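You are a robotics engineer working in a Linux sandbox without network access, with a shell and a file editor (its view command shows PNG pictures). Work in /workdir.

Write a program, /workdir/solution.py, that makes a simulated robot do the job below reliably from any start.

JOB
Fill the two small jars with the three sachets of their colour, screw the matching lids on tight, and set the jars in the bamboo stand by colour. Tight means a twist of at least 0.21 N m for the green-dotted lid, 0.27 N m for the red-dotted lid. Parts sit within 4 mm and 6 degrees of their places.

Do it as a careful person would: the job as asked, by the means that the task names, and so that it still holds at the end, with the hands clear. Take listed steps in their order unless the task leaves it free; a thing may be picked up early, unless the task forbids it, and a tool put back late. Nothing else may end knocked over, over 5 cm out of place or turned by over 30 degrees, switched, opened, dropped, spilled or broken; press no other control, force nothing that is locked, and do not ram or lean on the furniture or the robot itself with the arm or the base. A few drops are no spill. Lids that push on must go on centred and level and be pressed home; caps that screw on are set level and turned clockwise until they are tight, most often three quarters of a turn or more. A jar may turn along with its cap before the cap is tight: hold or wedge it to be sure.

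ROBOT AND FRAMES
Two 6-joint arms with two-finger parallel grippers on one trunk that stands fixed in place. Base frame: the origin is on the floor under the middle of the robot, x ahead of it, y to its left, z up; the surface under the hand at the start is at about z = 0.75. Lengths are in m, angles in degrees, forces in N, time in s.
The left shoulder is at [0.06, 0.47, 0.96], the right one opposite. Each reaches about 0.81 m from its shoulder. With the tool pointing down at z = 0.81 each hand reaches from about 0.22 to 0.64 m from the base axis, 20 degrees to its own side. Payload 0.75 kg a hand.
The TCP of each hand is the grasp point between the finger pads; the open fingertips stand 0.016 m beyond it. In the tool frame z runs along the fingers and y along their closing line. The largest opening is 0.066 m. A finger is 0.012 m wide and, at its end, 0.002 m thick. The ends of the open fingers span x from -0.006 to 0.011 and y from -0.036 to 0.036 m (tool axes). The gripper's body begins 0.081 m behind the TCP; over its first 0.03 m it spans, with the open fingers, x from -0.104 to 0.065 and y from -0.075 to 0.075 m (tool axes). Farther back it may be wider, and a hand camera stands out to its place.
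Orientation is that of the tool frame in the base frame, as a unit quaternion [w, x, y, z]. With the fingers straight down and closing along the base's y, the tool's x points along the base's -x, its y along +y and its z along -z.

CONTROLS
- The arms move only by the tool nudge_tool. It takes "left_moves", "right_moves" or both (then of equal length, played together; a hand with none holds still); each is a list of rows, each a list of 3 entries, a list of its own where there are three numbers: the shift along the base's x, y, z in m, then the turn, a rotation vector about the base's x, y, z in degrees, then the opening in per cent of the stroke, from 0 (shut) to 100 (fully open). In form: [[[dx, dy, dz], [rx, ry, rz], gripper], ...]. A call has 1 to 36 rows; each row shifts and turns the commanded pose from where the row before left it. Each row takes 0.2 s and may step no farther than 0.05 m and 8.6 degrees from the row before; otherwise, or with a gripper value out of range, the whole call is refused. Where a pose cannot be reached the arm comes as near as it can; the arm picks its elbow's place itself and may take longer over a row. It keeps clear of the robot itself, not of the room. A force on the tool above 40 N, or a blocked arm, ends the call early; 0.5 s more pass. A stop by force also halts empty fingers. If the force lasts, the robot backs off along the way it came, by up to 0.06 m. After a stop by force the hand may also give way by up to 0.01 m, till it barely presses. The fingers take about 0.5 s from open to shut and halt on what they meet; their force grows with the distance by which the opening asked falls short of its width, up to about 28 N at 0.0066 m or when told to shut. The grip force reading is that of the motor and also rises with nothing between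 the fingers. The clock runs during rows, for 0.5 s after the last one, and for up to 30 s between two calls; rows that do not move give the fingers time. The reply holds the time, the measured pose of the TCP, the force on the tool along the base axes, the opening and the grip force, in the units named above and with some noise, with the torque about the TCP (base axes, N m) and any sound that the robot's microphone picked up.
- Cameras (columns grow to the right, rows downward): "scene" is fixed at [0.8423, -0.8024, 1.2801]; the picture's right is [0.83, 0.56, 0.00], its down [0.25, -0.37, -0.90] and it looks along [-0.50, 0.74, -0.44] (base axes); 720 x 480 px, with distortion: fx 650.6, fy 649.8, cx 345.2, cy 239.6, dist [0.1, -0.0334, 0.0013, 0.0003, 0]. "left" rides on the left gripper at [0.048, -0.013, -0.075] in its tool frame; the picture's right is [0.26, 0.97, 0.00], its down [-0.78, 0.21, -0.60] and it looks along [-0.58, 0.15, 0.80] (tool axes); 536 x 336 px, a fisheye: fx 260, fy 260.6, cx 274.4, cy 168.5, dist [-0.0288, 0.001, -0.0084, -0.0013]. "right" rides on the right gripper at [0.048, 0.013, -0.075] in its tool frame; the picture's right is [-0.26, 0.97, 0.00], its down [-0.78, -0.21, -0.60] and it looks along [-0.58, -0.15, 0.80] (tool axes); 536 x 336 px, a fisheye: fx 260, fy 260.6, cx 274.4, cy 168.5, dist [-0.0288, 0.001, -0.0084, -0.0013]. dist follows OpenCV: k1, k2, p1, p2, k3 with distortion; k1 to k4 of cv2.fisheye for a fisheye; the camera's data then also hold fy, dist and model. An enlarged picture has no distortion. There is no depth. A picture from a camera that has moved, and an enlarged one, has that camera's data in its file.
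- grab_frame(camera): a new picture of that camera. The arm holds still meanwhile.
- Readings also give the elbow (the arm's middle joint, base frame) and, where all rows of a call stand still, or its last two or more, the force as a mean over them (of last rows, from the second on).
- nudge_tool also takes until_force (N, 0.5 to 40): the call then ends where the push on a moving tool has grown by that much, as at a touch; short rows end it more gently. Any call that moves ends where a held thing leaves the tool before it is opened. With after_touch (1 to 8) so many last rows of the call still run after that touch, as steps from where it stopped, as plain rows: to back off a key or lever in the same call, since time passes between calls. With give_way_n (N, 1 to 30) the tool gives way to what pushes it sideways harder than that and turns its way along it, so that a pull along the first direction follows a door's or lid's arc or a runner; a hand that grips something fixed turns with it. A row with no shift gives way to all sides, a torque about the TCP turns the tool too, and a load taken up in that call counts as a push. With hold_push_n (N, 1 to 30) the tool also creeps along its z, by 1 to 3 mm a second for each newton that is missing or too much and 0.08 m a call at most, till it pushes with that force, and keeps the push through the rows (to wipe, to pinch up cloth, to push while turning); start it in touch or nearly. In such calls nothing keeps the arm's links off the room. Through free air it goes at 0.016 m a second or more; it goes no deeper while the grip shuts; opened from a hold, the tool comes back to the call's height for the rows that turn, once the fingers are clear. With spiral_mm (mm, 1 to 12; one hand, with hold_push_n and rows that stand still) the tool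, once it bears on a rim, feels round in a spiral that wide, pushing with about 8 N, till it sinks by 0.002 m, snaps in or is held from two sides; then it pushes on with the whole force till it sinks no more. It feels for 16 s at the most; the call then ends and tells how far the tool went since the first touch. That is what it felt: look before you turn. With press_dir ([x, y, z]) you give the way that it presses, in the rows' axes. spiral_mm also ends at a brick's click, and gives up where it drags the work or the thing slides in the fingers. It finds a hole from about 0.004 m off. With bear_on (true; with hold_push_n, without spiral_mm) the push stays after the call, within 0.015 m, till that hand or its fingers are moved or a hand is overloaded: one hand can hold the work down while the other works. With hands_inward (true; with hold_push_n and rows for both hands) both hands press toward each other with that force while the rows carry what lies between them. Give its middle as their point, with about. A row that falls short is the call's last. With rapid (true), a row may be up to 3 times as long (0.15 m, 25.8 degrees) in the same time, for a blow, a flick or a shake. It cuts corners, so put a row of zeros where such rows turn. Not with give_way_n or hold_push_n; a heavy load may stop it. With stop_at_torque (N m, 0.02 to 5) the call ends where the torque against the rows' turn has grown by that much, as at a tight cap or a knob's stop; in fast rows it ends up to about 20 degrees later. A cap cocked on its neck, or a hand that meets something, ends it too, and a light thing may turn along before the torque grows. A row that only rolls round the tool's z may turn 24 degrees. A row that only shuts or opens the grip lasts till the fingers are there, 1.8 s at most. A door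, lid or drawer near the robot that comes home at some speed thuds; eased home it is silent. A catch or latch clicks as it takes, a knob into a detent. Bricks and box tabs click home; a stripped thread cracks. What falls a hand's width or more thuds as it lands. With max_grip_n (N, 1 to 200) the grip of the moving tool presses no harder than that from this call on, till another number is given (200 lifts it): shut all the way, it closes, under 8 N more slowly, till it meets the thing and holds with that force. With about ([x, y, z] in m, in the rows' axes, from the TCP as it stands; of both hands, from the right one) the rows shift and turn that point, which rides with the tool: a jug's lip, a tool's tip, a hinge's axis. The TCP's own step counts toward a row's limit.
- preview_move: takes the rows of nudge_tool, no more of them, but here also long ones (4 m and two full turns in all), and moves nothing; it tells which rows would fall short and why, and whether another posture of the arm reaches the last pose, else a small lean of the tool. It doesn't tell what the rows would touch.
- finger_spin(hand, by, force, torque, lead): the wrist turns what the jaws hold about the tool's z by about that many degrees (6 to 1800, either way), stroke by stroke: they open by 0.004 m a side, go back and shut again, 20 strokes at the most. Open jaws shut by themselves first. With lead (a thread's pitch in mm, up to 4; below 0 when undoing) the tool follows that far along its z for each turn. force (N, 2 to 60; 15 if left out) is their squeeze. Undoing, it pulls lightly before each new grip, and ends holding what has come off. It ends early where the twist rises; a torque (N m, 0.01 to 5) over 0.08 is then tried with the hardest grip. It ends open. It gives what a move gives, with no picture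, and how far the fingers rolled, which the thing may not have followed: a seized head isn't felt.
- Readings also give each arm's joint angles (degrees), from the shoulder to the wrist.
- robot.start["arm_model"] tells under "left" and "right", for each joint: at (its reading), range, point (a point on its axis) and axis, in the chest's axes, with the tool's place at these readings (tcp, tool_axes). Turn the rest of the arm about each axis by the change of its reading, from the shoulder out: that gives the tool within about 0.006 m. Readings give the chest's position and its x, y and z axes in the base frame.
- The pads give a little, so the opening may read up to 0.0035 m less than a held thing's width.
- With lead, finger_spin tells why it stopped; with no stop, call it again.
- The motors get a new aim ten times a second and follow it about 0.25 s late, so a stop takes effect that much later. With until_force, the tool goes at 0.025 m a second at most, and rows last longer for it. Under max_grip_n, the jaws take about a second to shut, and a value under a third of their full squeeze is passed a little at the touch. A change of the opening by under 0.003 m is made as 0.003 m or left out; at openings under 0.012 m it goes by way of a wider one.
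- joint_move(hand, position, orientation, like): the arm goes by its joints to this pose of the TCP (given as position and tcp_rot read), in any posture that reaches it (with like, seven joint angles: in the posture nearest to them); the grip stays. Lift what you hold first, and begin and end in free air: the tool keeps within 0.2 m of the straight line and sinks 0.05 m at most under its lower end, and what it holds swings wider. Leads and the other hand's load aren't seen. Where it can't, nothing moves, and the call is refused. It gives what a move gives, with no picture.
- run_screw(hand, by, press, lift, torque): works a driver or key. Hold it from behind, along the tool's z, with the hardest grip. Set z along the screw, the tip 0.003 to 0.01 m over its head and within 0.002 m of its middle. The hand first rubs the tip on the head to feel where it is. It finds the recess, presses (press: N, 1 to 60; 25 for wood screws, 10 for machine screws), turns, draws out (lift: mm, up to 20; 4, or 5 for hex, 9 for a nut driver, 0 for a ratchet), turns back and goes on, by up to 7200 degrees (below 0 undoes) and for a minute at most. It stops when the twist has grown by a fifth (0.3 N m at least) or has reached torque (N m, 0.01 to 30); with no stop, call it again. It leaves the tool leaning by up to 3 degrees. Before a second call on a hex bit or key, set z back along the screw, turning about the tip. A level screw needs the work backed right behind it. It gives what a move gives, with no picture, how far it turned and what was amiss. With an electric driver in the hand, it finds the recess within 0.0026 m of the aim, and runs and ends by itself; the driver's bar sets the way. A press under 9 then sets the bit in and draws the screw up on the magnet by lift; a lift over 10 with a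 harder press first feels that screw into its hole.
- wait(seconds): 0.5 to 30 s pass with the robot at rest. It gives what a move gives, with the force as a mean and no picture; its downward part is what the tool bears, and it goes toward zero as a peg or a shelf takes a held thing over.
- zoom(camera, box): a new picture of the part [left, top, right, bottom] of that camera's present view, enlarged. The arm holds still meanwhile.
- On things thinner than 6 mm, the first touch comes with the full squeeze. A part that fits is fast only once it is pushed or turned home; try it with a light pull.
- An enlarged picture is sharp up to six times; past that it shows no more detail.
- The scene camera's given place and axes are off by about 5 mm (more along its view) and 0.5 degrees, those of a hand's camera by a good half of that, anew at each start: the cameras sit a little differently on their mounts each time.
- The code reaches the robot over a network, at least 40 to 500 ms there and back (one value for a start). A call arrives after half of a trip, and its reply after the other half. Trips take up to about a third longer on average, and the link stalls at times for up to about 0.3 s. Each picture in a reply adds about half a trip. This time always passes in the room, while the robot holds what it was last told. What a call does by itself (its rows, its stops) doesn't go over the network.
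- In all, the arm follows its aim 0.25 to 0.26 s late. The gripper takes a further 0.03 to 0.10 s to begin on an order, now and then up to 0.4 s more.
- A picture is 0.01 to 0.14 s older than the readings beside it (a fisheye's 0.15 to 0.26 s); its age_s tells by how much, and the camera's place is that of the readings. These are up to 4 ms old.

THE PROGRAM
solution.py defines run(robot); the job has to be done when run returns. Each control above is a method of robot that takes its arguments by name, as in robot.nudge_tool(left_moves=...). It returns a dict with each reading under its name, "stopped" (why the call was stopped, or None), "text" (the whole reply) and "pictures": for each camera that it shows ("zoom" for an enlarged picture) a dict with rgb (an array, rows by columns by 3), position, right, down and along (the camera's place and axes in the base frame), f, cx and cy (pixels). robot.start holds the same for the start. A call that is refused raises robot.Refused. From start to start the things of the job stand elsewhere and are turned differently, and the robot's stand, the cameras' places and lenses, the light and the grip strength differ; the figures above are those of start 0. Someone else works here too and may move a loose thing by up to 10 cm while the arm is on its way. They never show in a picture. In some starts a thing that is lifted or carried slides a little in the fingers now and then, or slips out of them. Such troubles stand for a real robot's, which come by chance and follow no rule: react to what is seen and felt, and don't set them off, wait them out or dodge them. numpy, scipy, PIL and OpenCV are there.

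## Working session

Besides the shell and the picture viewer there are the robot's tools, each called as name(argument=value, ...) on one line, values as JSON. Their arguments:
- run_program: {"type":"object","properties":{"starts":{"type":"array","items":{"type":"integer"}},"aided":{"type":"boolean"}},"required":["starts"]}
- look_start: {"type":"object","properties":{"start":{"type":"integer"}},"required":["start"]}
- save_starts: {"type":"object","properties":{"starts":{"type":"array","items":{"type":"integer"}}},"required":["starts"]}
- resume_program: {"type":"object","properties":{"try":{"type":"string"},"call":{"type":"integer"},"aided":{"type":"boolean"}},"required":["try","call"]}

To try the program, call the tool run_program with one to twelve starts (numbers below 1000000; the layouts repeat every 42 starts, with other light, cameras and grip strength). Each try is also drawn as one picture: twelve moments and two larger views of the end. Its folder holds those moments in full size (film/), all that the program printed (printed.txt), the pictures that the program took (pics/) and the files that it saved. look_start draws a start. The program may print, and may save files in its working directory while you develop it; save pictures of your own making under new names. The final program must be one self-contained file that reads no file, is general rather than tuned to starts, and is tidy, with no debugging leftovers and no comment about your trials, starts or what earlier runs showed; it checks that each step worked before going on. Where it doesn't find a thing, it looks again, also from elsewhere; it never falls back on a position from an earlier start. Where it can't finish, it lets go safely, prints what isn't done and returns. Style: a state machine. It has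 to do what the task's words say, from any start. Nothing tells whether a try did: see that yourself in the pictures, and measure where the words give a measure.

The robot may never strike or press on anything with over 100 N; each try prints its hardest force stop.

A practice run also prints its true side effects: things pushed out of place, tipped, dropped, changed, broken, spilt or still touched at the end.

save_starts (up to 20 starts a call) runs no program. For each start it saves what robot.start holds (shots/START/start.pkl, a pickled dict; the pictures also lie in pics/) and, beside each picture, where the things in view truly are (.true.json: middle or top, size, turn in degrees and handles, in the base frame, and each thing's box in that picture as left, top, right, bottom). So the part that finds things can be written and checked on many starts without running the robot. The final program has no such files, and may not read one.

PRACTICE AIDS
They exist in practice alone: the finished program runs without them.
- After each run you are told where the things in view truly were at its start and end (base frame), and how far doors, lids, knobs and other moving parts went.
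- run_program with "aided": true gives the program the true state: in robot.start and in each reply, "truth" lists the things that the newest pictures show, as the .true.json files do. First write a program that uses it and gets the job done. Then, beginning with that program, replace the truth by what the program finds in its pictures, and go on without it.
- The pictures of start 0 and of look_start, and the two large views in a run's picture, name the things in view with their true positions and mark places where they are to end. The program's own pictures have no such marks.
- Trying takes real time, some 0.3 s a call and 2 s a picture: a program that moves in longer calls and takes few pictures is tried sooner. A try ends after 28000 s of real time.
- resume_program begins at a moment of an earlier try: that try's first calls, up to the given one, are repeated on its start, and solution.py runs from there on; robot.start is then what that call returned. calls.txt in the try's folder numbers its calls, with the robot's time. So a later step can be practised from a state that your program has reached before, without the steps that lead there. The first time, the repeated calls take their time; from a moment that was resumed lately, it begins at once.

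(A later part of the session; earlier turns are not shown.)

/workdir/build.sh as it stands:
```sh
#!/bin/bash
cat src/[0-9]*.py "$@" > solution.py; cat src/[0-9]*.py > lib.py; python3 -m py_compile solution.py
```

```bash
cd /workdir && cat src/50_plans.py src/55_scout.py
```

```text
# ---------------------------------------------------------------- plans

def side_grip(height, pitch):
    """The tool's pose in the frame of a jar that it holds from the side."""
    return frame((-0.006, 0, height), tool_axes(0, pitch * DEG))


LEVEL_GRIPS = [(0, side_grip(0.085, 84)), (0.6, side_grip(0.092, 84))]
ANY_GRIPS = LEVEL_GRIPS + [(4, side_grip(0.09, 70)), (8, side_grip(0.09, 55))]
LID_GRIP = frame(Z * 0.0205, tool_axes(0))
SACHET_GRIPS = [frame(Z * 0.11, tool_axes(0, pitch * DEG)) for pitch in (30, 22, 38, 14, 46)]
SACHET_OPENING = 0.024

# While it is filled the jar leans away from the right hand, so that the sachets stack on its lower wall.
# A station is a frame at the jar's foot: x along the sachets' width, y toward that wall, z along the jar.
STATION_LEAN, STATION_TO_JAR = 24 * DEG, turn(Z * 110 * DEG)


class Planner:
    """Chooses ways, grips and places that keep the arms clear of the room and of their own limits."""

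    TABLE_TOP = (Body(box((0.2, -0.8, TABLE - 0.1), (1.0, 0.8, TABLE))), frame())

    def __init__(self, scene):
        self.scene, self.table = scene, None
        self.left, self.right = scene.arms

    def room(self, *left_out):
        return self.scene.solids(*self.scene.arms, *left_out)

    def clutter(self, solids):
        return self.table.cost(solids) if self.table else 0.0

    def pose_costs(self, arm, tools, room, opening, load=()):
        """The costs of taking up these tool poses. load lists solids in the tool's frame."""
        postures = [arm.joints_for(tool) for tool in tools]
        yield sum(arm.strain(q) for q in postures)
        for q, tool in zip(postures, tools):
            solids = arm.solids(q, opening) + [(body, tool @ held) for body, held in load]
            yield self.clutter(solids)
            yield sum(crowding(min(gap(solid, other) for solid in solids)) for other in room)

    def route(self, arm, goal):
        """Joint angles, one a row, that lead through free air to a pose: up, across and down."""
        start, room = arm.pose, self.scene.solids(arm) + [self.TABLE_TOP]
        load = [(thing.body, thing.held) for thing in self.scene.held_by(arm)]
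        jars = [thing for thing in self.scene.held_by(arm) if isinstance(thing, Jar)]

        def moving(q):
            solids = arm.solids(q)
            return solids + [(body, solids[0][1] @ held) for body, held in load]

        def gaps(solids):
            return np.array([min(gap(solid, other, 0.025) for solid in solids) for other in room])

        def rows(height, across):
            path = [arm.joints]
            over_start, over_goal = (shifted(pose, Z * max(0, height - pose[2, 3])) for pose in (start, goal))
            path += arm.line(path[-1], over_start) if height > start[2, 3] else []
            path += across(path[-1], over_goal)
            return np.array(path + (arm.line(path[-1], goal) if height > goal[2, 3] else []))

        def costs(option):
            yield 6 * option[0] + 0.5 * (option[1] == arm.arc)
            path = rows(*option)
            yield 0.01 * len(path) + 50 * (length(path[-1] - arm.joints_for(goal)) > DEG)
            yield max(0, max(map(arm.strain, path)) - strain_at_ends)
            yield UNFIT * any(tilt(arm.tool_at(q) @ jar.held) > 45 * DEG for jar in jars for q in path)
            worst = np.zeros(len(room) + 1)
            for solids in map(moving, np.concatenate([path[1:], (path[1:] + path[:-1]) / 2])):
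                now = [crowding(margin) * (margin < allowed) for margin, allowed in zip(gaps(solids), at_ends)]
                now = np.maximum(worst, now + [self.clutter(solids) - clutter_at_ends])
                yield (now - worst).sum()
                worst = now

        ends = moving(arm.joints), moving(arm.joints_for(goal))
        at_ends = np.minimum(gaps(ends[0]), np.maximum(gaps(ends[1]), 3 * MM)) - MM
        clutter_at_ends = max(map(self.clutter, ends))
        strain_at_ends = min(max(arm.strain(arm.joints), arm.strain(arm.joints_for(goal))), UNFIT / 2)
        heights = min(start[2, 3], goal[2, 3]) + np.arange(0, 0.32, 0.03)
        best, _ = cheapest(itertools.product(heights, (arm.line, arm.arc)), costs)
        require(best, f"the {arm.side} arm has no free way")
        return list(rows(*best)[1:])

    def rest(self, arm):
        """A pose out of the other arm's way."""
        yaw = np.sign(arm.shoulder[1]) * -45 * DEG
        return frame(arm.shoulder + level(yaw) * 0.24 + Z * 0.06, tool_axes(yaw))

    def lookouts(self, arm):
        """Poses from which a hand's camera overlooks its side of the table."""
        for reach, inward, pitch in ((0.3, 40, -5), (0.3, 55, 20), (0.24, 15, -10), (0.24, 15, 20), (0.3, 70, 0), (0.36, 55, 35)):
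            yaw = np.sign(arm.shoulder[1]) * -inward * DEG
            yield frame(arm.shoulder + level(yaw) * reach + Z * 0.06, tool_axes(yaw, pitch * DEG))

    def viewpoint(self, arm, point, distance, yaw, pitch, slant):
        """The tool pose that has a point in view at a slant to the fingers, or None if it isn't free."""
        axes = tool_axes(yaw, pitch)
        ray = axes @ (-np.sin(slant), 0, np.cos(slant))
        tool = frame(point - ray * distance - axes @ (arm.mount[:3, 3] * (1, 0, 1)), axes)
        load = [(thing.body, thing.held) for thing in self.scene.held_by(arm)]
        return tool if sum(self.pose_costs(arm, [tool], self.scene.solids(arm), arm.opening, load)) < 2 else None

    def side_hold(self, arm, place, room, grips):
        """The best tool pose for holding a jar at a place from the side, and its cost."""
        def tool(aside, grip):
            return frame(place[:3, 3], rot(Z * (arm.bearing(place[:3, 3]) + aside))) @ grip[1]

        def costs(option):
            yield option[1][0] + (option[0] / (35 * DEG)) ** 2
            hold = tool(*option)
            yield arm.wobble(hold)
            yield from self.pose_costs(arm, [hold, backed(hold), shifted(backed(hold), Z * 0.08)], room, STROKE)

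        best, cost = cheapest(itertools.product(np.arange(-70, 71, 7) * DEG, grips), costs)
        return best and tool(*best), cost

    def lid_hold(self, lid, room):
        """The best tool pose for picking up a lid, and its cost."""
        def tool(aside):
            return on_table(lid.at(0), self.right.bearing(lid.at(0)) + aside) @ LID_GRIP

        def costs(aside):
            yield (aside / (120 * DEG)) ** 2
            yield from self.pose_costs(self.right, [tool(aside), backed(tool(aside), 0.06)], room, STROKE)

        best, cost = cheapest(np.arange(-150, 151, 15) * DEG, costs)
        return None if best is None else tool(best), cost

    def sachet_hold(self, sachet):
        """The tool pose for taking a sachet from the rack, with the hand on its own side."""
        flipped = sachet.pose[:3, 0] @ level(self.left.bearing(sachet.at(0))) < 0
        pose = sachet.pose @ turn(Z * np.pi * flipped)

        def cost(grip):
            tools = [shifted(pose @ grip, Z * lift) for lift in (0, 0.14)]
            return self.left.wobble(tools[0]) / 4 + sum(self.pose_costs(self.left, tools, [], SACHET_OPENING))

        return pose @ min(SACHET_GRIPS, key=cost)

    @staticmethod
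    def jar_view(grip):
        """Where in a station the left hand holds its sachet while its camera looks at the jar."""
        return np.array([-max(0.055, 0.26 * np.tan(np.pi - tilt(grip)) - 0.07), 0, 0.165])

    def station(self, jar):
        """Where the right hand holds a jar for the left one to fill it."""
        room = self.room()
        picks = [self.sachet_hold(sachet) for sachet in self.scene.held_by(self.scene.rack) if sachet.colour == jar.colour]
        grips = [grip for grip in SACHET_GRIPS if any(abs(tilt(grip) - tilt(pick)) < 3 * DEG for pick in picks)] or SACHET_GRIPS[:1]
        picking = [solid for pick in picks for lift in (0, 0.07, 0.14)
                   for solid in self.left.solids(self.left.joints_for(shifted(pick, Z * lift)), SACHET_OPENING)]

        def pose(x, y, height, yaw):
            return frame((x, y, TABLE + height), rot(Z * yaw) @ rot(-X * STATION_LEAN))

        def costs(option):
            yield 12 * option[2] + ((option[3] + 40 * DEG) / (40 * DEG)) ** 2 + 3 * abs(option[1] + 0.06)
            station = pose(*option)
            hold = station @ STATION_TO_JAR @ inverse(jar.held)
            fills = [station @ foot @ grip for grip in grips for foot in (
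                frame(Z * 0.045), frame(Z * 0.134), frame(Z * 0.17, rot(-Y * 15 * DEG)), frame(self.jar_view(grip)))]
            holding = self.right.solids(self.right.joints_for(hold)) + [(jar.body, station)]
            yield 2 * (self.table.room_at(station[:3, 3]) < Jar.RADIUS)
            yield 2 * self.left.wobble(fills[1]) + self.right.wobble(hold) / 4
            yield from self.pose_costs(self.right, [hold], room, None, [(jar.body, jar.held)])
            yield from self.pose_costs(self.left, fills, room + holding[:2], SACHET_OPENING)
            yield 2 * crowding(min(gap(solid, other) for solid in holding for other in picking) - 0.01) if picks else 0

        options = grid(np.arange(0.27, 0.5, 0.04), np.arange(-0.22, 0.1, 0.04), (0.035, 0.07, 0.15),
                       np.arange(-55, 21, 15) * DEG)
        best, _ = cheapest(options, costs)
        require(best is not None, "there is no room for filling the " + jar.name)
        return pose(*best)

    def places(self, jar, costs, *left_out):
        """The best place on the bare table to set a jar down, and its cost. costs(place, room) rates one."""
        room = self.room(jar, *left_out)
        points = grid(np.arange(0.24, 0.7, 0.015), np.arange(-0.6, 0.2, 0.015))

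        def all_costs(place):
            yield crowding(2 * (self.table.room_at(place[:3, 3]) - Jar.RADIUS))
            rating = costs(place, room)
            yield next(rating)
            yield sum(crowding(1.5 * gap((jar.body, place), other)) for other in room)
            yield from rating
            yield self.side_hold(self.right, place, room, [(0, inverse(jar.held))] if jar.holder else LEVEL_GRIPS)[1]

        return cheapest(map(on_table, points[self.table.room_at(points) > Jar.RADIUS]), all_costs)

    def capping_costs(self, jar, place, room):
        """The costs of screwing a jar's lid on at a place, with the left hand steadying the jar."""
        turning = frame(place[:3, 3] + Z * (Jar.LID_SET + 0.04), tool_axes(self.right.bearing(place[:3, 3])))
        reaching = frame(place[:3, 3], rot(Z * self.left.bearing(place[:3, 3]))) @ LEVEL_GRIPS[0][1]
        yield (sum(arm.strain(arm.joints_for(tool)) for arm, tool in ((self.right, turning), (self.left, reaching)))
               + self.right.wobble(shifted(turning, -Z * 0.02)))
        hold, cost = self.side_hold(self.left, place, room, LEVEL_GRIPS)
        yield cost
        lid = self.scene.lids[jar.colour]
        if not lid.holder:
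            steadying = self.left.solids(self.left.joints_for(hold), 2 * Jar.RADIUS) + [(jar.body, place)]
            yield self.lid_hold(lid, [solid for solid in room if solid[0] is not Lid.body or apart(solid[1], lid.pose) > MM] + steadying)[1]

    def capping_place(self, jar, *left_out):
        return self.places(jar, functools.partial(self.capping_costs, jar), *left_out)

    def parking_place(self, jar):
        """A place where a jar is in nobody's way."""
        scene = self.scene
        lids = [lid for lid in scene.lids.values() if not lid.holder]
        others = [other for other in scene.jars.values() if other is not jar and not other.holder]

        def costs(place, room):
            crowded = [apart(place, lid.pose) - 0.065 for lid in lids]
            crowded += [apart(place, scene.stand.well(colour)) - 0.06 for colour in COLOURS]
            yield (sum(crowding(margin / 2.5) for margin in crowded)
                   + 25 * max(0, 0.92 - length(place[:2, 3] - self.left.shoulder[:2])))
            for other in others:
                room = self.room(jar, other) + [(jar.body, place)]
                yield self.side_hold(self.right, other.pose, room, ANY_GRIPS)[1]

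        return self.places(jar, costs)

    def easiest(self, jars):
        return min(jars, key=lambda jar: self.side_hold(self.right, jar.pose, self.room(jar), LEVEL_GRIPS)[1])

    def next_to_cap(self, jars):
        """The jar to go on with, and whether it can be capped where it stands or has to be moved."""
        ready, cost = cheapest(jars, lambda jar: self.capping_costs(jar, jar.pose, self.room(jar)))
        if cost < 20:
            return ready, True
        jar = self.easiest(jars)
        other, = set(self.scene.jars.values()) - {jar}
        moved = self.capping_place(jar)[1]
        cleared = self.capping_place(jar, other)[1] + 12 if moved > 12 else UNFIT
        if ready and cost < min(moved, cleared) + 12:
            return ready, True
        return jar if moved <= cleared else other, False

    def next_to_stand(self, jars):
        """The jar to begin with, so that neither is in the way of the other."""
        def costs(order):
            yield 6 * (not order[0].holder)
            poses = {jar: jar.pose for jar in self.scene.jars.values()}
            for jar in order:
                room = self.room(*poses) + [(other.body, pose) for other, pose in poses.items() if other is not jar]
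                poses[jar] = self.scene.stand.well(jar.colour)
                for place in [poses[jar]] + [jar.pose] * (not jar.holder):
                    yield self.side_hold(self.right, place, room, ANY_GRIPS)[1]

        order, _ = cheapest(itertools.permutations(jars), costs)
        return order[0] if order else None


# ---------------------------------------------------------------- looking about

class Scout:
    """Takes the hand cameras about to find the things and to keep track of them."""

    # A view is (how far the hand is turned outward, its pitch, the distance, the angle between the fingers and the ray).
    VIEWS = ((0, 5, 0.30, 14), (45, 15, 0.29, 14), (-25, 15, 0.29, 14), (0, 35, 0.30, 14), (25, -10, 0.27, 14),
             (40, 35, 0.30, 14), (-20, -10, 0.27, 14), (0, 50, 0.30, 14), (70, 10, 0.29, 14), (15, 25, 0.38, 14),
             (15, 55, 0.4, 14))
    VIEWS_PAST_LID = ((-110, 20, 0.28, 8), (-60, 20, 0.28, 8), (0, 25, 0.28, 8), (-60, 35, 0.3, 8), (0, 40, 0.32, 8))

    def __init__(self, scene, plan):
        self.scene, self.plan = scene, plan
        self.wide_views, self.knows_fingers = [], set()

    def travel(self, arm, goal):
        if arm.miss(goal) > 3 * MM:
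            arm.follow(self.plan.route(arm, goal))

    def withdraw(self, arm):
        self.travel(arm, self.plan.rest(arm))

    def look(self, arm):
        self.wide_views.append((arm, arm.look()))
        return self.wide_views[-1][1]

    def look_round(self, arm, point, count, views=VIEWS):
        """Take a hand's camera to one free viewpoint of a point after another."""
        for aside, pitch, distance, slant in views:
            yaw = arm.bearing(point) + np.sign(arm.shoulder[1]) * aside * DEG
            tool = self.plan.viewpoint(arm, point, distance, yaw, pitch * DEG, slant * DEG)
            if count and tool is not None and tool[2, 3] > TABLE + 0.16:
                self.travel(arm, tool)
                count -= 1
                yield

    def search(self, arm, things):
        """Look over the table from one lookout after another till the things are found."""
        for lookout in self.plan.lookouts(arm):
            if not any(thing.is_missed for thing in things):
                break
            self.travel(arm, lookout)
            picture = self.look(arm)
            if arm not in self.knows_fingers and self.scene.sight_fingertips(arm):
                self.knows_fingers.add(arm)
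            for thing in things:
                if thing.is_missed and thing.found:
                    self.scene.sight(arm, thing, 0.012)
            for thing in things:
                if thing.is_missed:
                    picture.pose = arm.camera_at(picture.joints)
                    self.scene.discover(arm, picture, thing)

    def check(self, arm, thing, views=VIEWS):
        """Measure a thing from a good viewpoint, and tell whether it is still about where it was."""
        return any(self.scene.sight(arm, thing, 0.012) for _ in self.look_round(arm, thing.at(thing.eye_level), 3, views))

    def calibrate(self, arm, things):
        """Seeing the same things from several sides reveals the errors of an arm's readings."""
        for _ in self.look_round(arm, np.mean([thing.at(0.02) for thing in things[:3]], 0), 5):
            self.look(arm)
            for thing in self.scene.loose:
                if thing.found and (thing in things or thing is self.scene.stand):
                    self.scene.sight(arm, thing, 0.025)

    def read_colours(self, arm):
        """Tell the sachets' colours from the arm's wide pictures."""
        votes = np.zeros((len(self.scene.sachets), 3))
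        for _, picture in [view for view in self.wide_views if view[0] is arm][-5:]:
            picture.pose = arm.camera_at(picture.joints)
            votes += [self.scene.colour_votes(arm, picture, sachet) for sachet in self.scene.sachets]
        greenness = (votes[:, 0] - votes[:, 1]) / (votes[:, 2] + 0.01)
        require(np.sum(greenness > 0.1) == np.sum(greenness < -0.1) == 3, "the sachets' colours aren't plain")
        for sachet, value in zip(self.scene.sachets, greenness):
            sachet.colour = "green" if value > 0 else "red"
```

```bash
cd /workdir && cat src/60_job.py src/dev.py; cat tr.sh lg.sh edit.py
```

```text
# ---------------------------------------------------------------- the job

class Job:
    """A state machine: each state does one step, checks it and returns the next state."""

    MOST_STEPS, MOST_TROUBLES = 150, 5

    # How far toward the jar's lower wall the first, second and third sachet go, in its mouth and farther down.
    STACKING = ((-0.001, 0.004), (-0.003, 0.001), (-0.0065, -0.007))

    # A sachet goes in corner first. Its way, as (shift along its width, height of its foot, lean in degrees):
    WAY_IN = ((0.003, 0.137, -15), (-0.003, 0.131, -15), (-0.002, 0.124, -12), (0, 0.110, 0))

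    def __init__(self, robot):
        self.robot, self.scene = robot, Scene(robot)
        self.plan = Planner(self.scene)
        self.scout = Scout(self.scene, self.plan)
        self.left, self.right = self.scene.arms
        self.jars = list(self.scene.jars.values())
        self.jar = self.sachet = None
        self.tight, self.troubles = set(), 0

    def run(self):
        state = self.survey
        for _ in range(self.MOST_STEPS):
            try:
                state = state()
            except (Trouble, self.robot.Refused) as trouble:
                print(f"{state.__name__}: {trouble}")
                self.troubles += 1
                state = self.recover if self.troubles < self.MOST_TROUBLES else None
            if state is None:
                break
        self.finish()

    # -- what is left to do

    def sachets_for(self, jar):
        return [sachet for sachet in self.scene.sachets if sachet.colour in (jar.colour, None) and sachet.holder is not jar]

    def unfilled(self):
        return [jar for jar in self.jars if self.sachets_for(jar)]

    def uncapped(self):
        return [jar for jar in self.jars if jar not in self.tight]

    def unplaced(self):
        return [jar for jar in self.jars if jar.holder is not self.scene.stand]

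    # -- steps that several states share

    def reach_round(self, arm, thing, tool, distance=0.045):
        """Bring the open fingers round a thing, after a last look at it from close by."""
        expected = thing.at(tool[2, 3] - thing.at(0)[2])
        height = tool[2, 3] - thing.at(0)[2]
        self.scout.travel(arm, backed(tool, distance))
        require(self.scene.track(arm, thing), f"the {thing.name} isn't where it was")
        tool = shifted(tool, thing.at(height) - expected)
        arm.settle(backed(tool, distance), 1.5 * MM)
        arm.settle(tool)

    def shut_on(self, arm, thing):
        arm.set_grip(0, thing.grip_force)
        require(self.feels(arm, thing), f"the {arm.side} hand hasn't got the {thing.name}")

    @staticmethod
    def feels(arm, thing):
        return -4 * MM < arm.opening - thing.width < 2 * MM

    def check_hold(self, arm, thing):
        require(self.feels(arm, thing) and self.scene.track(arm, thing), f"the {thing.name} has slipped out")
        require(not isinstance(thing, Jar) or self.sits_well(thing), f"the {thing.name} has slid in the fingers")

    @staticmethod
    def sits_well(jar):
        tool = inverse(jar.held)
        return tool[2, 3] < 0.104 and length(tool[:2, 3]) < 0.014 and tilt(tool) > 86 * DEG

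    def let_go(self, arm, opening=STROKE):
        """Open a hand and back it off the way it points."""
        arm.set_grip(opening)
        arm.move(backed(arm.pose, 0.05), touching=True)

    # -- states

    def survey(self):
        scene, scout = self.scene, self.scout
        for arm, other, things in ((self.right, self.left, scene.loose[:-1]), (self.left, self.right, [scene.rack])):
            scout.withdraw(other)
            scout.search(arm, things)
            require(any(thing.found for thing in things), f"the {things[0].name} isn't found")
            scout.calibrate(arm, [thing for thing in things if thing.found])
        scout.read_colours(self.left)
        scout.search(self.left, scene.loose)
        for thing in scene.loose:
            require(thing.found, f"the {thing.name} isn't found")
        self.plan.table = TableMap(scene, scout.wide_views)
        return self.choose_step

    def choose_step(self):
        """Both jars are filled, then both are capped, then both go into the stand."""
        for thing in self.scene.held_by(self.right):
            self.jar = self.scene.jars[thing.colour]
            if isinstance(thing, Lid):
                return self.steady_jar
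            return self.present_jar if thing in self.unfilled() else self.put_jar
        if self.unfilled():
            self.jar = self.plan.easiest(self.unfilled())
        elif self.uncapped():
            self.jar, ready = self.plan.next_to_cap(self.uncapped())
            if ready:
                return self.steady_jar
        elif self.unplaced():
            self.jar = self.plan.next_to_stand(self.unplaced())
        else:
            return self.inspect
        return self.take_jar

    def take_jar(self):
        right, jar = self.right, self.jar
        self.scout.withdraw(self.left)
        right.set_grip(STROKE)
        if not self.uncapped():
            require(self.scout.check(right, self.scene.stand), "the stand isn't where it was")
        tool, _ = self.plan.side_hold(right, jar.pose, self.plan.room(jar), LEVEL_GRIPS if self.unfilled() else ANY_GRIPS)
        require(tool is not None, f"there is no room to grip the {jar.name}")
        self.reach_round(right, jar, tool)
        self.shut_on(right, jar)
        self.scene.put_in_hand(jar, right)
        right.move(shifted(right.pose, Z * 0.025), touching=True)
        self.check_hold(right, jar)
        return self.choose_step

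    def present_jar(self):
        station = self.plan.station(self.jar)
        self.scout.travel(self.right, station @ STATION_TO_JAR @ inverse(self.jar.held))
        self.check_hold(self.right, self.jar)
        return self.pick_sachet

    def pick_sachet(self):
        left = self.left
        for self.sachet in self.scene.held_by(left):
            return self.insert_sachet
        self.sachet = self.sachets_for(self.jar)[0]
        left.set_grip(SACHET_OPENING)
        require(self.scout.check(left, self.scene.rack), "the rack isn't where it was")
        tool = self.plan.sachet_hold(self.sachet)
        self.scout.travel(left, shifted(tool, Z * 0.04))
        left.settle(shifted(tool, Z * 0.04), 1.5 * MM)
        left.settle(tool)
        self.shut_on(left, self.sachet)
        self.scene.put_in_hand(self.sachet, left)
        left.move(shifted(left.pose, Z * 0.055), touching=True)
        require(self.feels(left, self.sachet), "the sachet hasn't come along")
        return self.insert_sachet

    def insert_sachet(self):
        left, right, jar, sachet, scene = self.left, self.right, self.jar, self.sachet, self.scene
        in_mouth, farther_down = self.STACKING[3 - len(self.sachets_for(jar))]

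        def tool(along, height, lean, aside=in_mouth):
            foot = frame((along, aside, height), rot(Y * lean * DEG))
            return jar.pose @ inverse(STATION_TO_JAR) @ foot @ inverse(sachet.held)

        def lags(height):
            return (inverse(jar.pose) @ sachet.pose)[2, 3] > height + 5 * MM

        self.scout.travel(left, tool(self.plan.jar_view(inverse(sachet.held))[0], 0.165, 0))
        require(self.feels(left, sachet), "the sachet has slipped out")
        self.check_hold(right, jar)
        scene.sight(left, jar)
        for _ in range(3):
            along, _, lean = self.WAY_IN[0]
            left.move(tool(along, 0.168, lean), speed=0.12)
            require(self.feels(left, sachet) and scene.track(right, sachet), "the sachet isn't seen over the jar")
            left.settle(tool(along, 0.15, lean), 1.2 * MM, speed=0.04)
            left.move(*(tool(*point) for point in self.WAY_IN), speed=0.025, touching=True)
            PEEK(self)
            if not lags(self.WAY_IN[-1][1]):
                left.move(tool(0, 0.095, 0, farther_down), tool(0, 0.045, 0, farther_down), speed=0.04, touching=True)
                if not lags(0.045):
                    break
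            left.move(tool(0, 0.16, 0), touching=True)
            self.check_hold(right, jar)
        else:
            raise Trouble("the sachet doesn't go into the jar")
        left.set_grip(0.02)
        clear = tool(0, 0.11, 0, farther_down)
        scene.put(sachet, jar, frame(), scene.FIXED)
        left.move(clear, touching=True)
        PEEK(self)
        return self.pick_sachet if self.sachets_for(jar) else self.put_jar

    def put_jar(self):
        """Set the held jar where it is needed next."""
        right, jar, scene = self.right, self.jar, self.scene
        self.scout.withdraw(self.left)
        require(self.feels(right, jar) and scene.track(right, jar), f"the {jar.name} has slipped out")
        place = None
        if not self.uncapped() and self.plan.next_to_stand(self.unplaced()) is jar:
            return self.stand_jar
        if not self.unfilled() and jar in self.uncapped():
            place, _ = self.plan.capping_place(jar)
        if place is None:
            place, _ = self.plan.parking_place(jar)
        require(place is not None, f"there is no room to set the {jar.name} down")
        place = self.hover(place, 0.012)
        self.lower(place)
        scene.put_down(jar, jar.pose)
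        self.let_go(right)
        require(scene.sight(right, jar), f"the {jar.name} doesn't stand where it was put")
        return self.choose_step

    def hover(self, place, height):
        """Carry the jar to a height over a place. Gives the place, turned the way the jar faces."""
        right, jar = self.right, self.jar
        tool, _ = self.plan.side_hold(right, place, self.plan.room(jar), [(0, inverse(jar.held))])
        require(tool is not None, f"there is no room for the hand with the {jar.name}")
        place = tool @ jar.held
        self.scout.travel(right, shifted(tool, Z * (height + 0.01)))
        require(self.feels(right, jar) and self.scene.track(right, jar), f"the {jar.name} has slipped out")
        right.settle(shifted(place, Z * height) @ inverse(jar.held), 1.5 * MM)
        return place

    def lower(self, place, beyond=0.004):
        """Lower the jar till it bears on something. Gives how high over the place that is."""
        self.right.move(shifted(place, -Z * beyond) @ inverse(self.jar.held), speed=0.025, touching=True)
        return self.jar.at(0)[2] - place[2, 3]

    def steady_jar(self):
        left, jar = self.left, self.jar
        self.scout.withdraw(self.right)
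        left.set_grip(STROKE)
        tool, _ = self.plan.side_hold(left, jar.pose, self.plan.room(jar), LEVEL_GRIPS)
        require(tool is not None, f"there is no room to steady the {jar.name}")
        self.reach_round(left, jar, tool)
        self.shut_on(left, jar)
        self.scene.loosen(jar, self.scene.STANDING / 20)
        require(self.scene.sight(left, jar), f"the {jar.name} isn't seen in the hand")
        return self.set_lid if self.scene.lids[jar.colour].holder else self.pick_lid

    def pick_lid(self):
        right, lid = self.right, self.scene.lids[self.jar.colour]
        right.set_grip(STROKE)
        tool, _ = self.plan.lid_hold(lid, self.scene.solids(right, lid))
        require(tool is not None, f"there is no room to grip the {lid.name}")
        self.reach_round(right, lid, tool, 0.04)
        self.shut_on(right, lid)
        self.scene.put_in_hand(lid, right)
        right.move(shifted(right.pose, Z * 0.03), touching=True)
        self.check_hold(right, lid)
        return self.set_lid

    def set_lid(self):
        right, jar, scene = self.right, self.jar, self.scene
        lid = scene.lids[jar.colour]
        require(self.scout.check(right, jar, Scout.VIEWS_PAST_LID), f"the {jar.name} isn't seen")
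        self.check_hold(right, lid)

        def tool(height):
            return frame(jar.at(Jar.LID_SET + height), rot(Z * (right.bearing(jar.at(0)) + 150 * DEG))) @ inverse(lid.held)

        self.scout.travel(right, tool(0.03))
        self.check_hold(right, lid)
        right.settle(tool(0.014), 0.6 * MM)
        for feeler in [Z * 0, *ring(6) * 2.5 * MM]:
            right.move(shifted(tool(-0.002), feeler), speed=0.02, touching=True)
            if lid.at(0)[2] - jar.at(Jar.LID_SET)[2] < 3.5 * MM:
                return self.screw_lid
        right.move(tool(0.03), touching=True)
        raise Trouble(f"the {lid.name} hasn't gone over the neck")

    def screw_lid(self):
        right, jar, scene = self.right, self.jar, self.scene
        lid = scene.lids[jar.colour]
        for _ in range(3):
            if self.twist_stroke(Lid.TIGHT[jar.colour]):
                break
            right.set_grip(STROKE)
            right.send([right.at_rest(right.joints)])
            right.follow(right.roll_to(-150 * DEG))
            self.shut_on(right, lid)
        else:
            raise Trouble(f"the {lid.name} doesn't get tight")
        right.send([right.at_rest(right.joints)])
        scene.put(lid, jar, frame(Z * Jar.LID_HOME), np.r_[[0.5 * MM] * 3, [0.5 * DEG] * 3])
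        self.let_go(right)
        scene.loosen(jar, scene.STANDING / 8)
        scene.sight(self.left, jar)
        require(scene.sight(right, lid), f"the {lid.name} isn't seen on its jar")
        self.tight.add(jar)
        self.let_go(self.left)
        scene.sight(self.left, jar)
        return self.choose_step

    def twist_stroke(self, needed):
        """Turn the lid as far as the wrist goes, under a light press. Tells whether it has become tight."""
        right, running, twists = self.right, [], []
        command = shifted(right.at_rest(right.joints), -Z * 0.007)
        while right.joints[5] < 155 * DEG:
            free = np.median(running) if len(running) > 2 else 0.09
            step = (3 if twists and twists[-1] > free + 0.07 else 12) * DEG
            command = shifted(command, -Z * 0.0036 * step / (2 * np.pi)) @ turn(Z * step)
            right.send([command])
            twists.append(right.torque[2])
            running += twists[-1:] * bool(twists[-1] < 0.17)
            if len(twists) > 1 and min(twists[-2:]) > free + needed + 0.07:
                return True
        return False

    def stand_jar(self):
        right, jar, scene = self.right, self.jar, self.scene
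        place = self.hover(scene.stand.well(jar.colour), 0.03)
        for _ in self.scout.look_round(self.left, place[:3, 3] + Z * 0.05, 2):
            if scene.sight(self.left, scene.stand) and scene.sight(self.left, jar):
                break
        place = frame(scene.stand.well(jar.colour)[:3, 3], place[:3, :3])
        right.settle(shifted(place, Z * 0.026) @ inverse(jar.held), 0.7 * MM)
        if self.lower(shifted(place, Z * 0.008), 0) > 4 * MM:
            right.move(shifted(place, Z * 0.03) @ inverse(jar.held), touching=True)
            raise Trouble(f"the {jar.name} hasn't gone into its well")
        self.lower(place)
        scene.put(jar, scene.stand, inverse(scene.stand.pose) @ place, np.r_[MM, MM, 0.3 * MM, 0.2 * DEG, 0.2 * DEG, 0.2])
        self.let_go(right)
        require(scene.sight(right, jar), f"the {jar.name} doesn't stand in its well")
        return self.choose_step

    def inspect(self):
        return None

    def recover(self):
        """See what the hands still hold, take the empty ones away and find the things on the table anew."""
        scene = self.scene
        for arm in scene.arms:
            for thing in scene.held_by(arm):
                if not (self.feels(arm, thing) and (thing is self.sachet or scene.track(arm, thing))):
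                    scene.put_down(thing, thing.pose)
                elif thing is self.jar and not self.sits_well(thing):
                    if thing.at(0)[2] > TABLE + 3 * MM:
                        return self.put_jar
                    scene.put_down(thing, thing.pose)
            if not scene.held_by(arm) and arm.grip == 0:
                self.let_go(arm)
        empty = [arm for arm in (self.right, self.left) if not scene.held_by(arm)]
        for arm in {self.left, *empty}:
            self.scout.withdraw(arm)
        if not self.plan.table:
            return self.survey
        for thing in scene.loose:
            thing.is_missed = not thing.holder
        for arm in empty:
            self.scout.search(arm, scene.loose)
            self.scout.withdraw(arm)
        for thing in scene.loose if len(empty) == 2 else []:
            require(not thing.is_missed, f"the {thing.name} isn't found")
        require(all(sachet.holder for sachet in scene.sachets), "a sachet is lost")
        return self.choose_step

    def finish(self):
        for arm in self.scene.arms:
            self.scout.withdraw(arm)
        for jars, what in ((self.unfilled(), "filled"), (self.uncapped(), "capped"), (self.unplaced(), "in the stand")):
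            for jar in jars:
                print(f"Not done: the {jar.name} isn't {what}.")


def run(robot):
    Job(robot).run()
# ---- development only
import pickle, sys, traceback, time
np.set_printoptions(suppress=True, linewidth=200, precision=1)
class Tap:
    def __init__(s, robot):
        s._r = robot; s.start = robot.start; s.Refused = robot.Refused; s.log = []; s.npic = 3
    def __getattr__(s, name):
        f = getattr(s._r, name)
        def g(**k):
            r = f(**k)
            s.log.append((name, k, {a: ({c: {x: y for x, y in p.items() if x != 'rgb'} for c, p in b.items()} if a == 'pictures' else b) for a, b in r.items()}))
            return r
        return g
    def save(s):
        pickle.dump(s.log, open('log.pkl', 'wb'))
        pickle.dump({k: v for k, v in s.start.items()}, open('start.pkl', 'wb'))
TAP = None
def N(): return '#%d' % len(TAP.log) if TAP else ''
def dev_run(robot, body):
    import contextlib
    global TAP
    TAP = Tap(robot)
    with open('out.txt', 'w') as f, contextlib.redirect_stdout(f):
        try: body(TAP)
        except BaseException: traceback.print_exc(file=f); print(traceback.format_exc()[-300:], file=sys.stderr)
        finally: TAP.save()
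def pz(p): return '%s y%.0f t%.1f' % (p[:3, 3] * 1000 - [0, 0, 750], heading(p[:3, 0]) / DEG, tilt(p) / DEG)
def wrap_method(cls, name):
    def deco(f):
        old = getattr(cls, name)
        setattr(cls, name, lambda self, *a, **k: f(old, self, *a, **k))
    return deco
LAST = {}
@wrap_method(Sighting, '__init__')
def _(old, self, *a, **k):
    old(self, *a, **k); LAST['s'] = self
@wrap_method(Scene, 'sight')
def _(old, self, arm, thing, *a, **k):
    LAST['s'] = None; before = thing.pose; r = old(self, arm, thing, *a, **k); s = LAST['s']
    if s is not None:
        print('   ', N(), 'sight', arm.side[0], thing.name, 'OK' if r else 'NO', 'cov %.2f odd %.1f' % (s.cover, getattr(s, 'oddness', -1)), 'saw', (s.pose[:3, 3] - before[:3, 3]) * 1000, 'now', pz(thing.pose), true_of(TAP.log[-1][2], thing))
        SEEN.append((len(TAP.log), arm.side, thing.name, before, s.pose, s.picture.pose, bool(r)))
    return r
SEEN = []
@wrap_method(Scene, 'sight_fingertips')
def _(old, self, arm):
    r = old(self, arm); print('   ', N(), 'tips', arm.side, r, '%.2f' % LAST['s'].cover, arm.errors[6:9] * 1000); return r
@wrap_method(Arm, 'settle')
def _(old, self, goal, *a, **k):
    n = len(TAP.log)
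    try: old(self, goal, *a, **k)
    finally:
        d = difference(self.pose, goal); print('   ', N(), 'settle', self.side[0], len(TAP.log) - n, 'calls', d[:3] * 1000, d[3:] / DEG, 'q', np.round(self.joints / DEG))
def true_of(reply, thing):
    key = {'stand': 'stand', 'rack': 'rack'}.get(thing.name) or ('sachet' if isinstance(thing, Sachet) else 'small jar' if isinstance(thing, Jar) else thing.name)
    mid = {Stand: 0.012, Rack: 0.025, Sachet: 0.06, Jar: 0.067, Lid: 0.008}[type(thing)]
    T = reply.get('truth'); T = T.get('things', T) if isinstance(T, dict) else T
    c = [t for t in T or [] if key in t['name'] and (key == 'rack' or 'rack' not in t['name']) and 'centre' in t]
    if not c: return ''
    t = min(c, key=lambda t: length(np.array(t['centre']) - thing.at(mid)))
    return 'ERR %s tilt %s/%.1f' % ((thing.at(mid) - t['centre']) * 1000, t.get('tilt'), tilt(thing.pose) / DEG)
def PEEK(job):
    p = job.right.zoom(apply(job.jar.pose, box((-0.025, -0.025, 0.125), (0.025, 0.025, 0.22))))
    r = TAP.log[-1][2]
    if job.sachet.holder is job.left:
        s = Sighting(p, job.sachet, job.sachet.pose, job.scene.view(job.right, p, job.sachet)); d = difference(inverse(job.sachet.pose) @ s.pose, frame())
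        print('    inside: cov %.2f share %.2f' % (s.cover, job.scene.shown(job.right, job.sachet)[1]), d[:3] * 1000, d[3:] / DEG)
    print('   ', N(), 'PEEK jar', true_of(r, job.jar), 'sachet', true_of(r, job.sachet) if job.sachet.holder is job.left else '')
    PEEKS.append((len(TAP.log), p.pose, job.jar.pose, job.sachet.pose, job.sachet.colour, job.sachet.holder is job.left))
PEEKS = []
def traced(name):
    def f(old, self):
        print(N(), name, self.jar.name if self.jar else '', 't %.0f' % self.right.reading['time_s'], 'open %.1f %.1f' % (self.left.opening * 1000, self.right.opening * 1000), flush=True)
        STATES.append((len(TAP.log), name, pickle.dumps(snapshot(self))))
        return old(self)
    old = getattr(Job, name); g = lambda self: f(old, self); g.__name__ = name; setattr(Job, name, g)
def snapshot(job):
    sc = job.scene; M = sc.arms + sc.things
    return dict(state=sc.state, doubt=sc.doubt, things=[(t.anchor, M.index(t.holder) if t.holder else None, t.colour) for t in sc.things],
                arms=[(a.joints, a.command, a.grip, a.lag, a.lag_doubt) for a in sc.arms], jar=job.jar and job.jar.colour,
                sachet=job.sachet and sc.sachets.index(job.sachet), tight=[j.colour for j in job.tight])
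STATES = []
for _n in 'survey choose_step take_jar present_jar pick_sachet insert_sachet put_jar steady_jar pick_lid set_lid screw_lid stand_jar inspect recover finish'.split(): traced(_n)
@wrap_method(Arm, 'move')
def _(old, self, *goals, **k):
    old(self, *goals, **k)
    if k.get('touching'):
        d = difference(self.pose, goals[-1]); print('   ', N(), 'touch', self.side[0], d[:3] * 1000, d[3:] / DEG, 'F', self.reading[self.side + '_force'])
@wrap_method(Job, 'twist_stroke')
def _(old, self, needed):
    n = len(TAP.log); h = self.right.pose[2, 3]
    try: return old(self, needed)
    finally: print('   ', N(), 'twist', [(round(r['right_joint angles'][-1]), r['right_wrist_torque'][2]) for _, _, r in TAP.log[n:]][-8:], 'sank %.1f' % ((h - self.right.pose[2, 3]) * 1000), 'open', self.right.opening, self.left.opening)
def dump_truth(job):
    r = job.robot.grab_frame(camera='scene'); T = r.get('truth'); T = T.get('things', T) if isinstance(T, dict) else T
    for t in T or []:
        if 'centre' in t and any(k in t['name'] for k in ('jar', 'lid', 'sachet')): print('      TRUE', t['name'][:18], np.round(np.array(t['centre']) * 1000 - [0, 0, 750]), t.get('yaw'), t.get('tilt'))
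@wrap_method(Job, 'recover')
def _(old, self):
    dump_truth(self); return old(self)
Job.recover.__name__ = 'recover'
def body(robot):
    job = Job(robot)
    try: job.run()
    finally:
        print('cpu', time.process_time(), 't', job.right.reading['time_s'])
        pickle.dump(dict(seen=SEEN, peeks=PEEKS, states=STATES, table=job.plan.table and job.plan.table.__dict__), open('survey.pkl', 'wb'))
        print('troubles', job.troubles, 'left', len(job.unfilled()), len(job.uncapped()), len(job.unplaced()), file=sys.stderr)
def run(robot): dev_run(robot, body)
#!/bin/bash
# troubles of a run batch
for d in runs/$1_*; do echo "== $d $(tail -1 $d/out.txt | cut -c1-60)"; grep -B${2:-1} -E "^[a-z_]+: " $d/out.txt | grep -v '^--' | sed 's/  */ /g' | cut -c1-150 | head -${3:-6}; done
#!/bin/bash
# log lines of run $1 between calls $2 and $3
awk -v a=$2 -v b=$3 '{ if (match($0,/#[0-9]+/)) n=substr($0,RSTART+1,RLENGTH-1)+0; if (n>=a && n<=b) print }' runs/$1/out.txt | sed 's/  */ /g; s/\[ /[/g' | cut -c1-${4:-150}
def sub(f,a,b,n=1):
    f='src/'+[x for x in __import__('os').listdir('src') if x.startswith(f)][0]
    s=open(f).read(); assert s.count(a)==n,(f,s.count(a),a); open(f,'w').write(s.replace(a,b))
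```

```bash
cd /workdir && ./build.sh src/dev.py && python -c "import ast;ast.parse(open('solution.py').read())"
```

```text
(no output)
```

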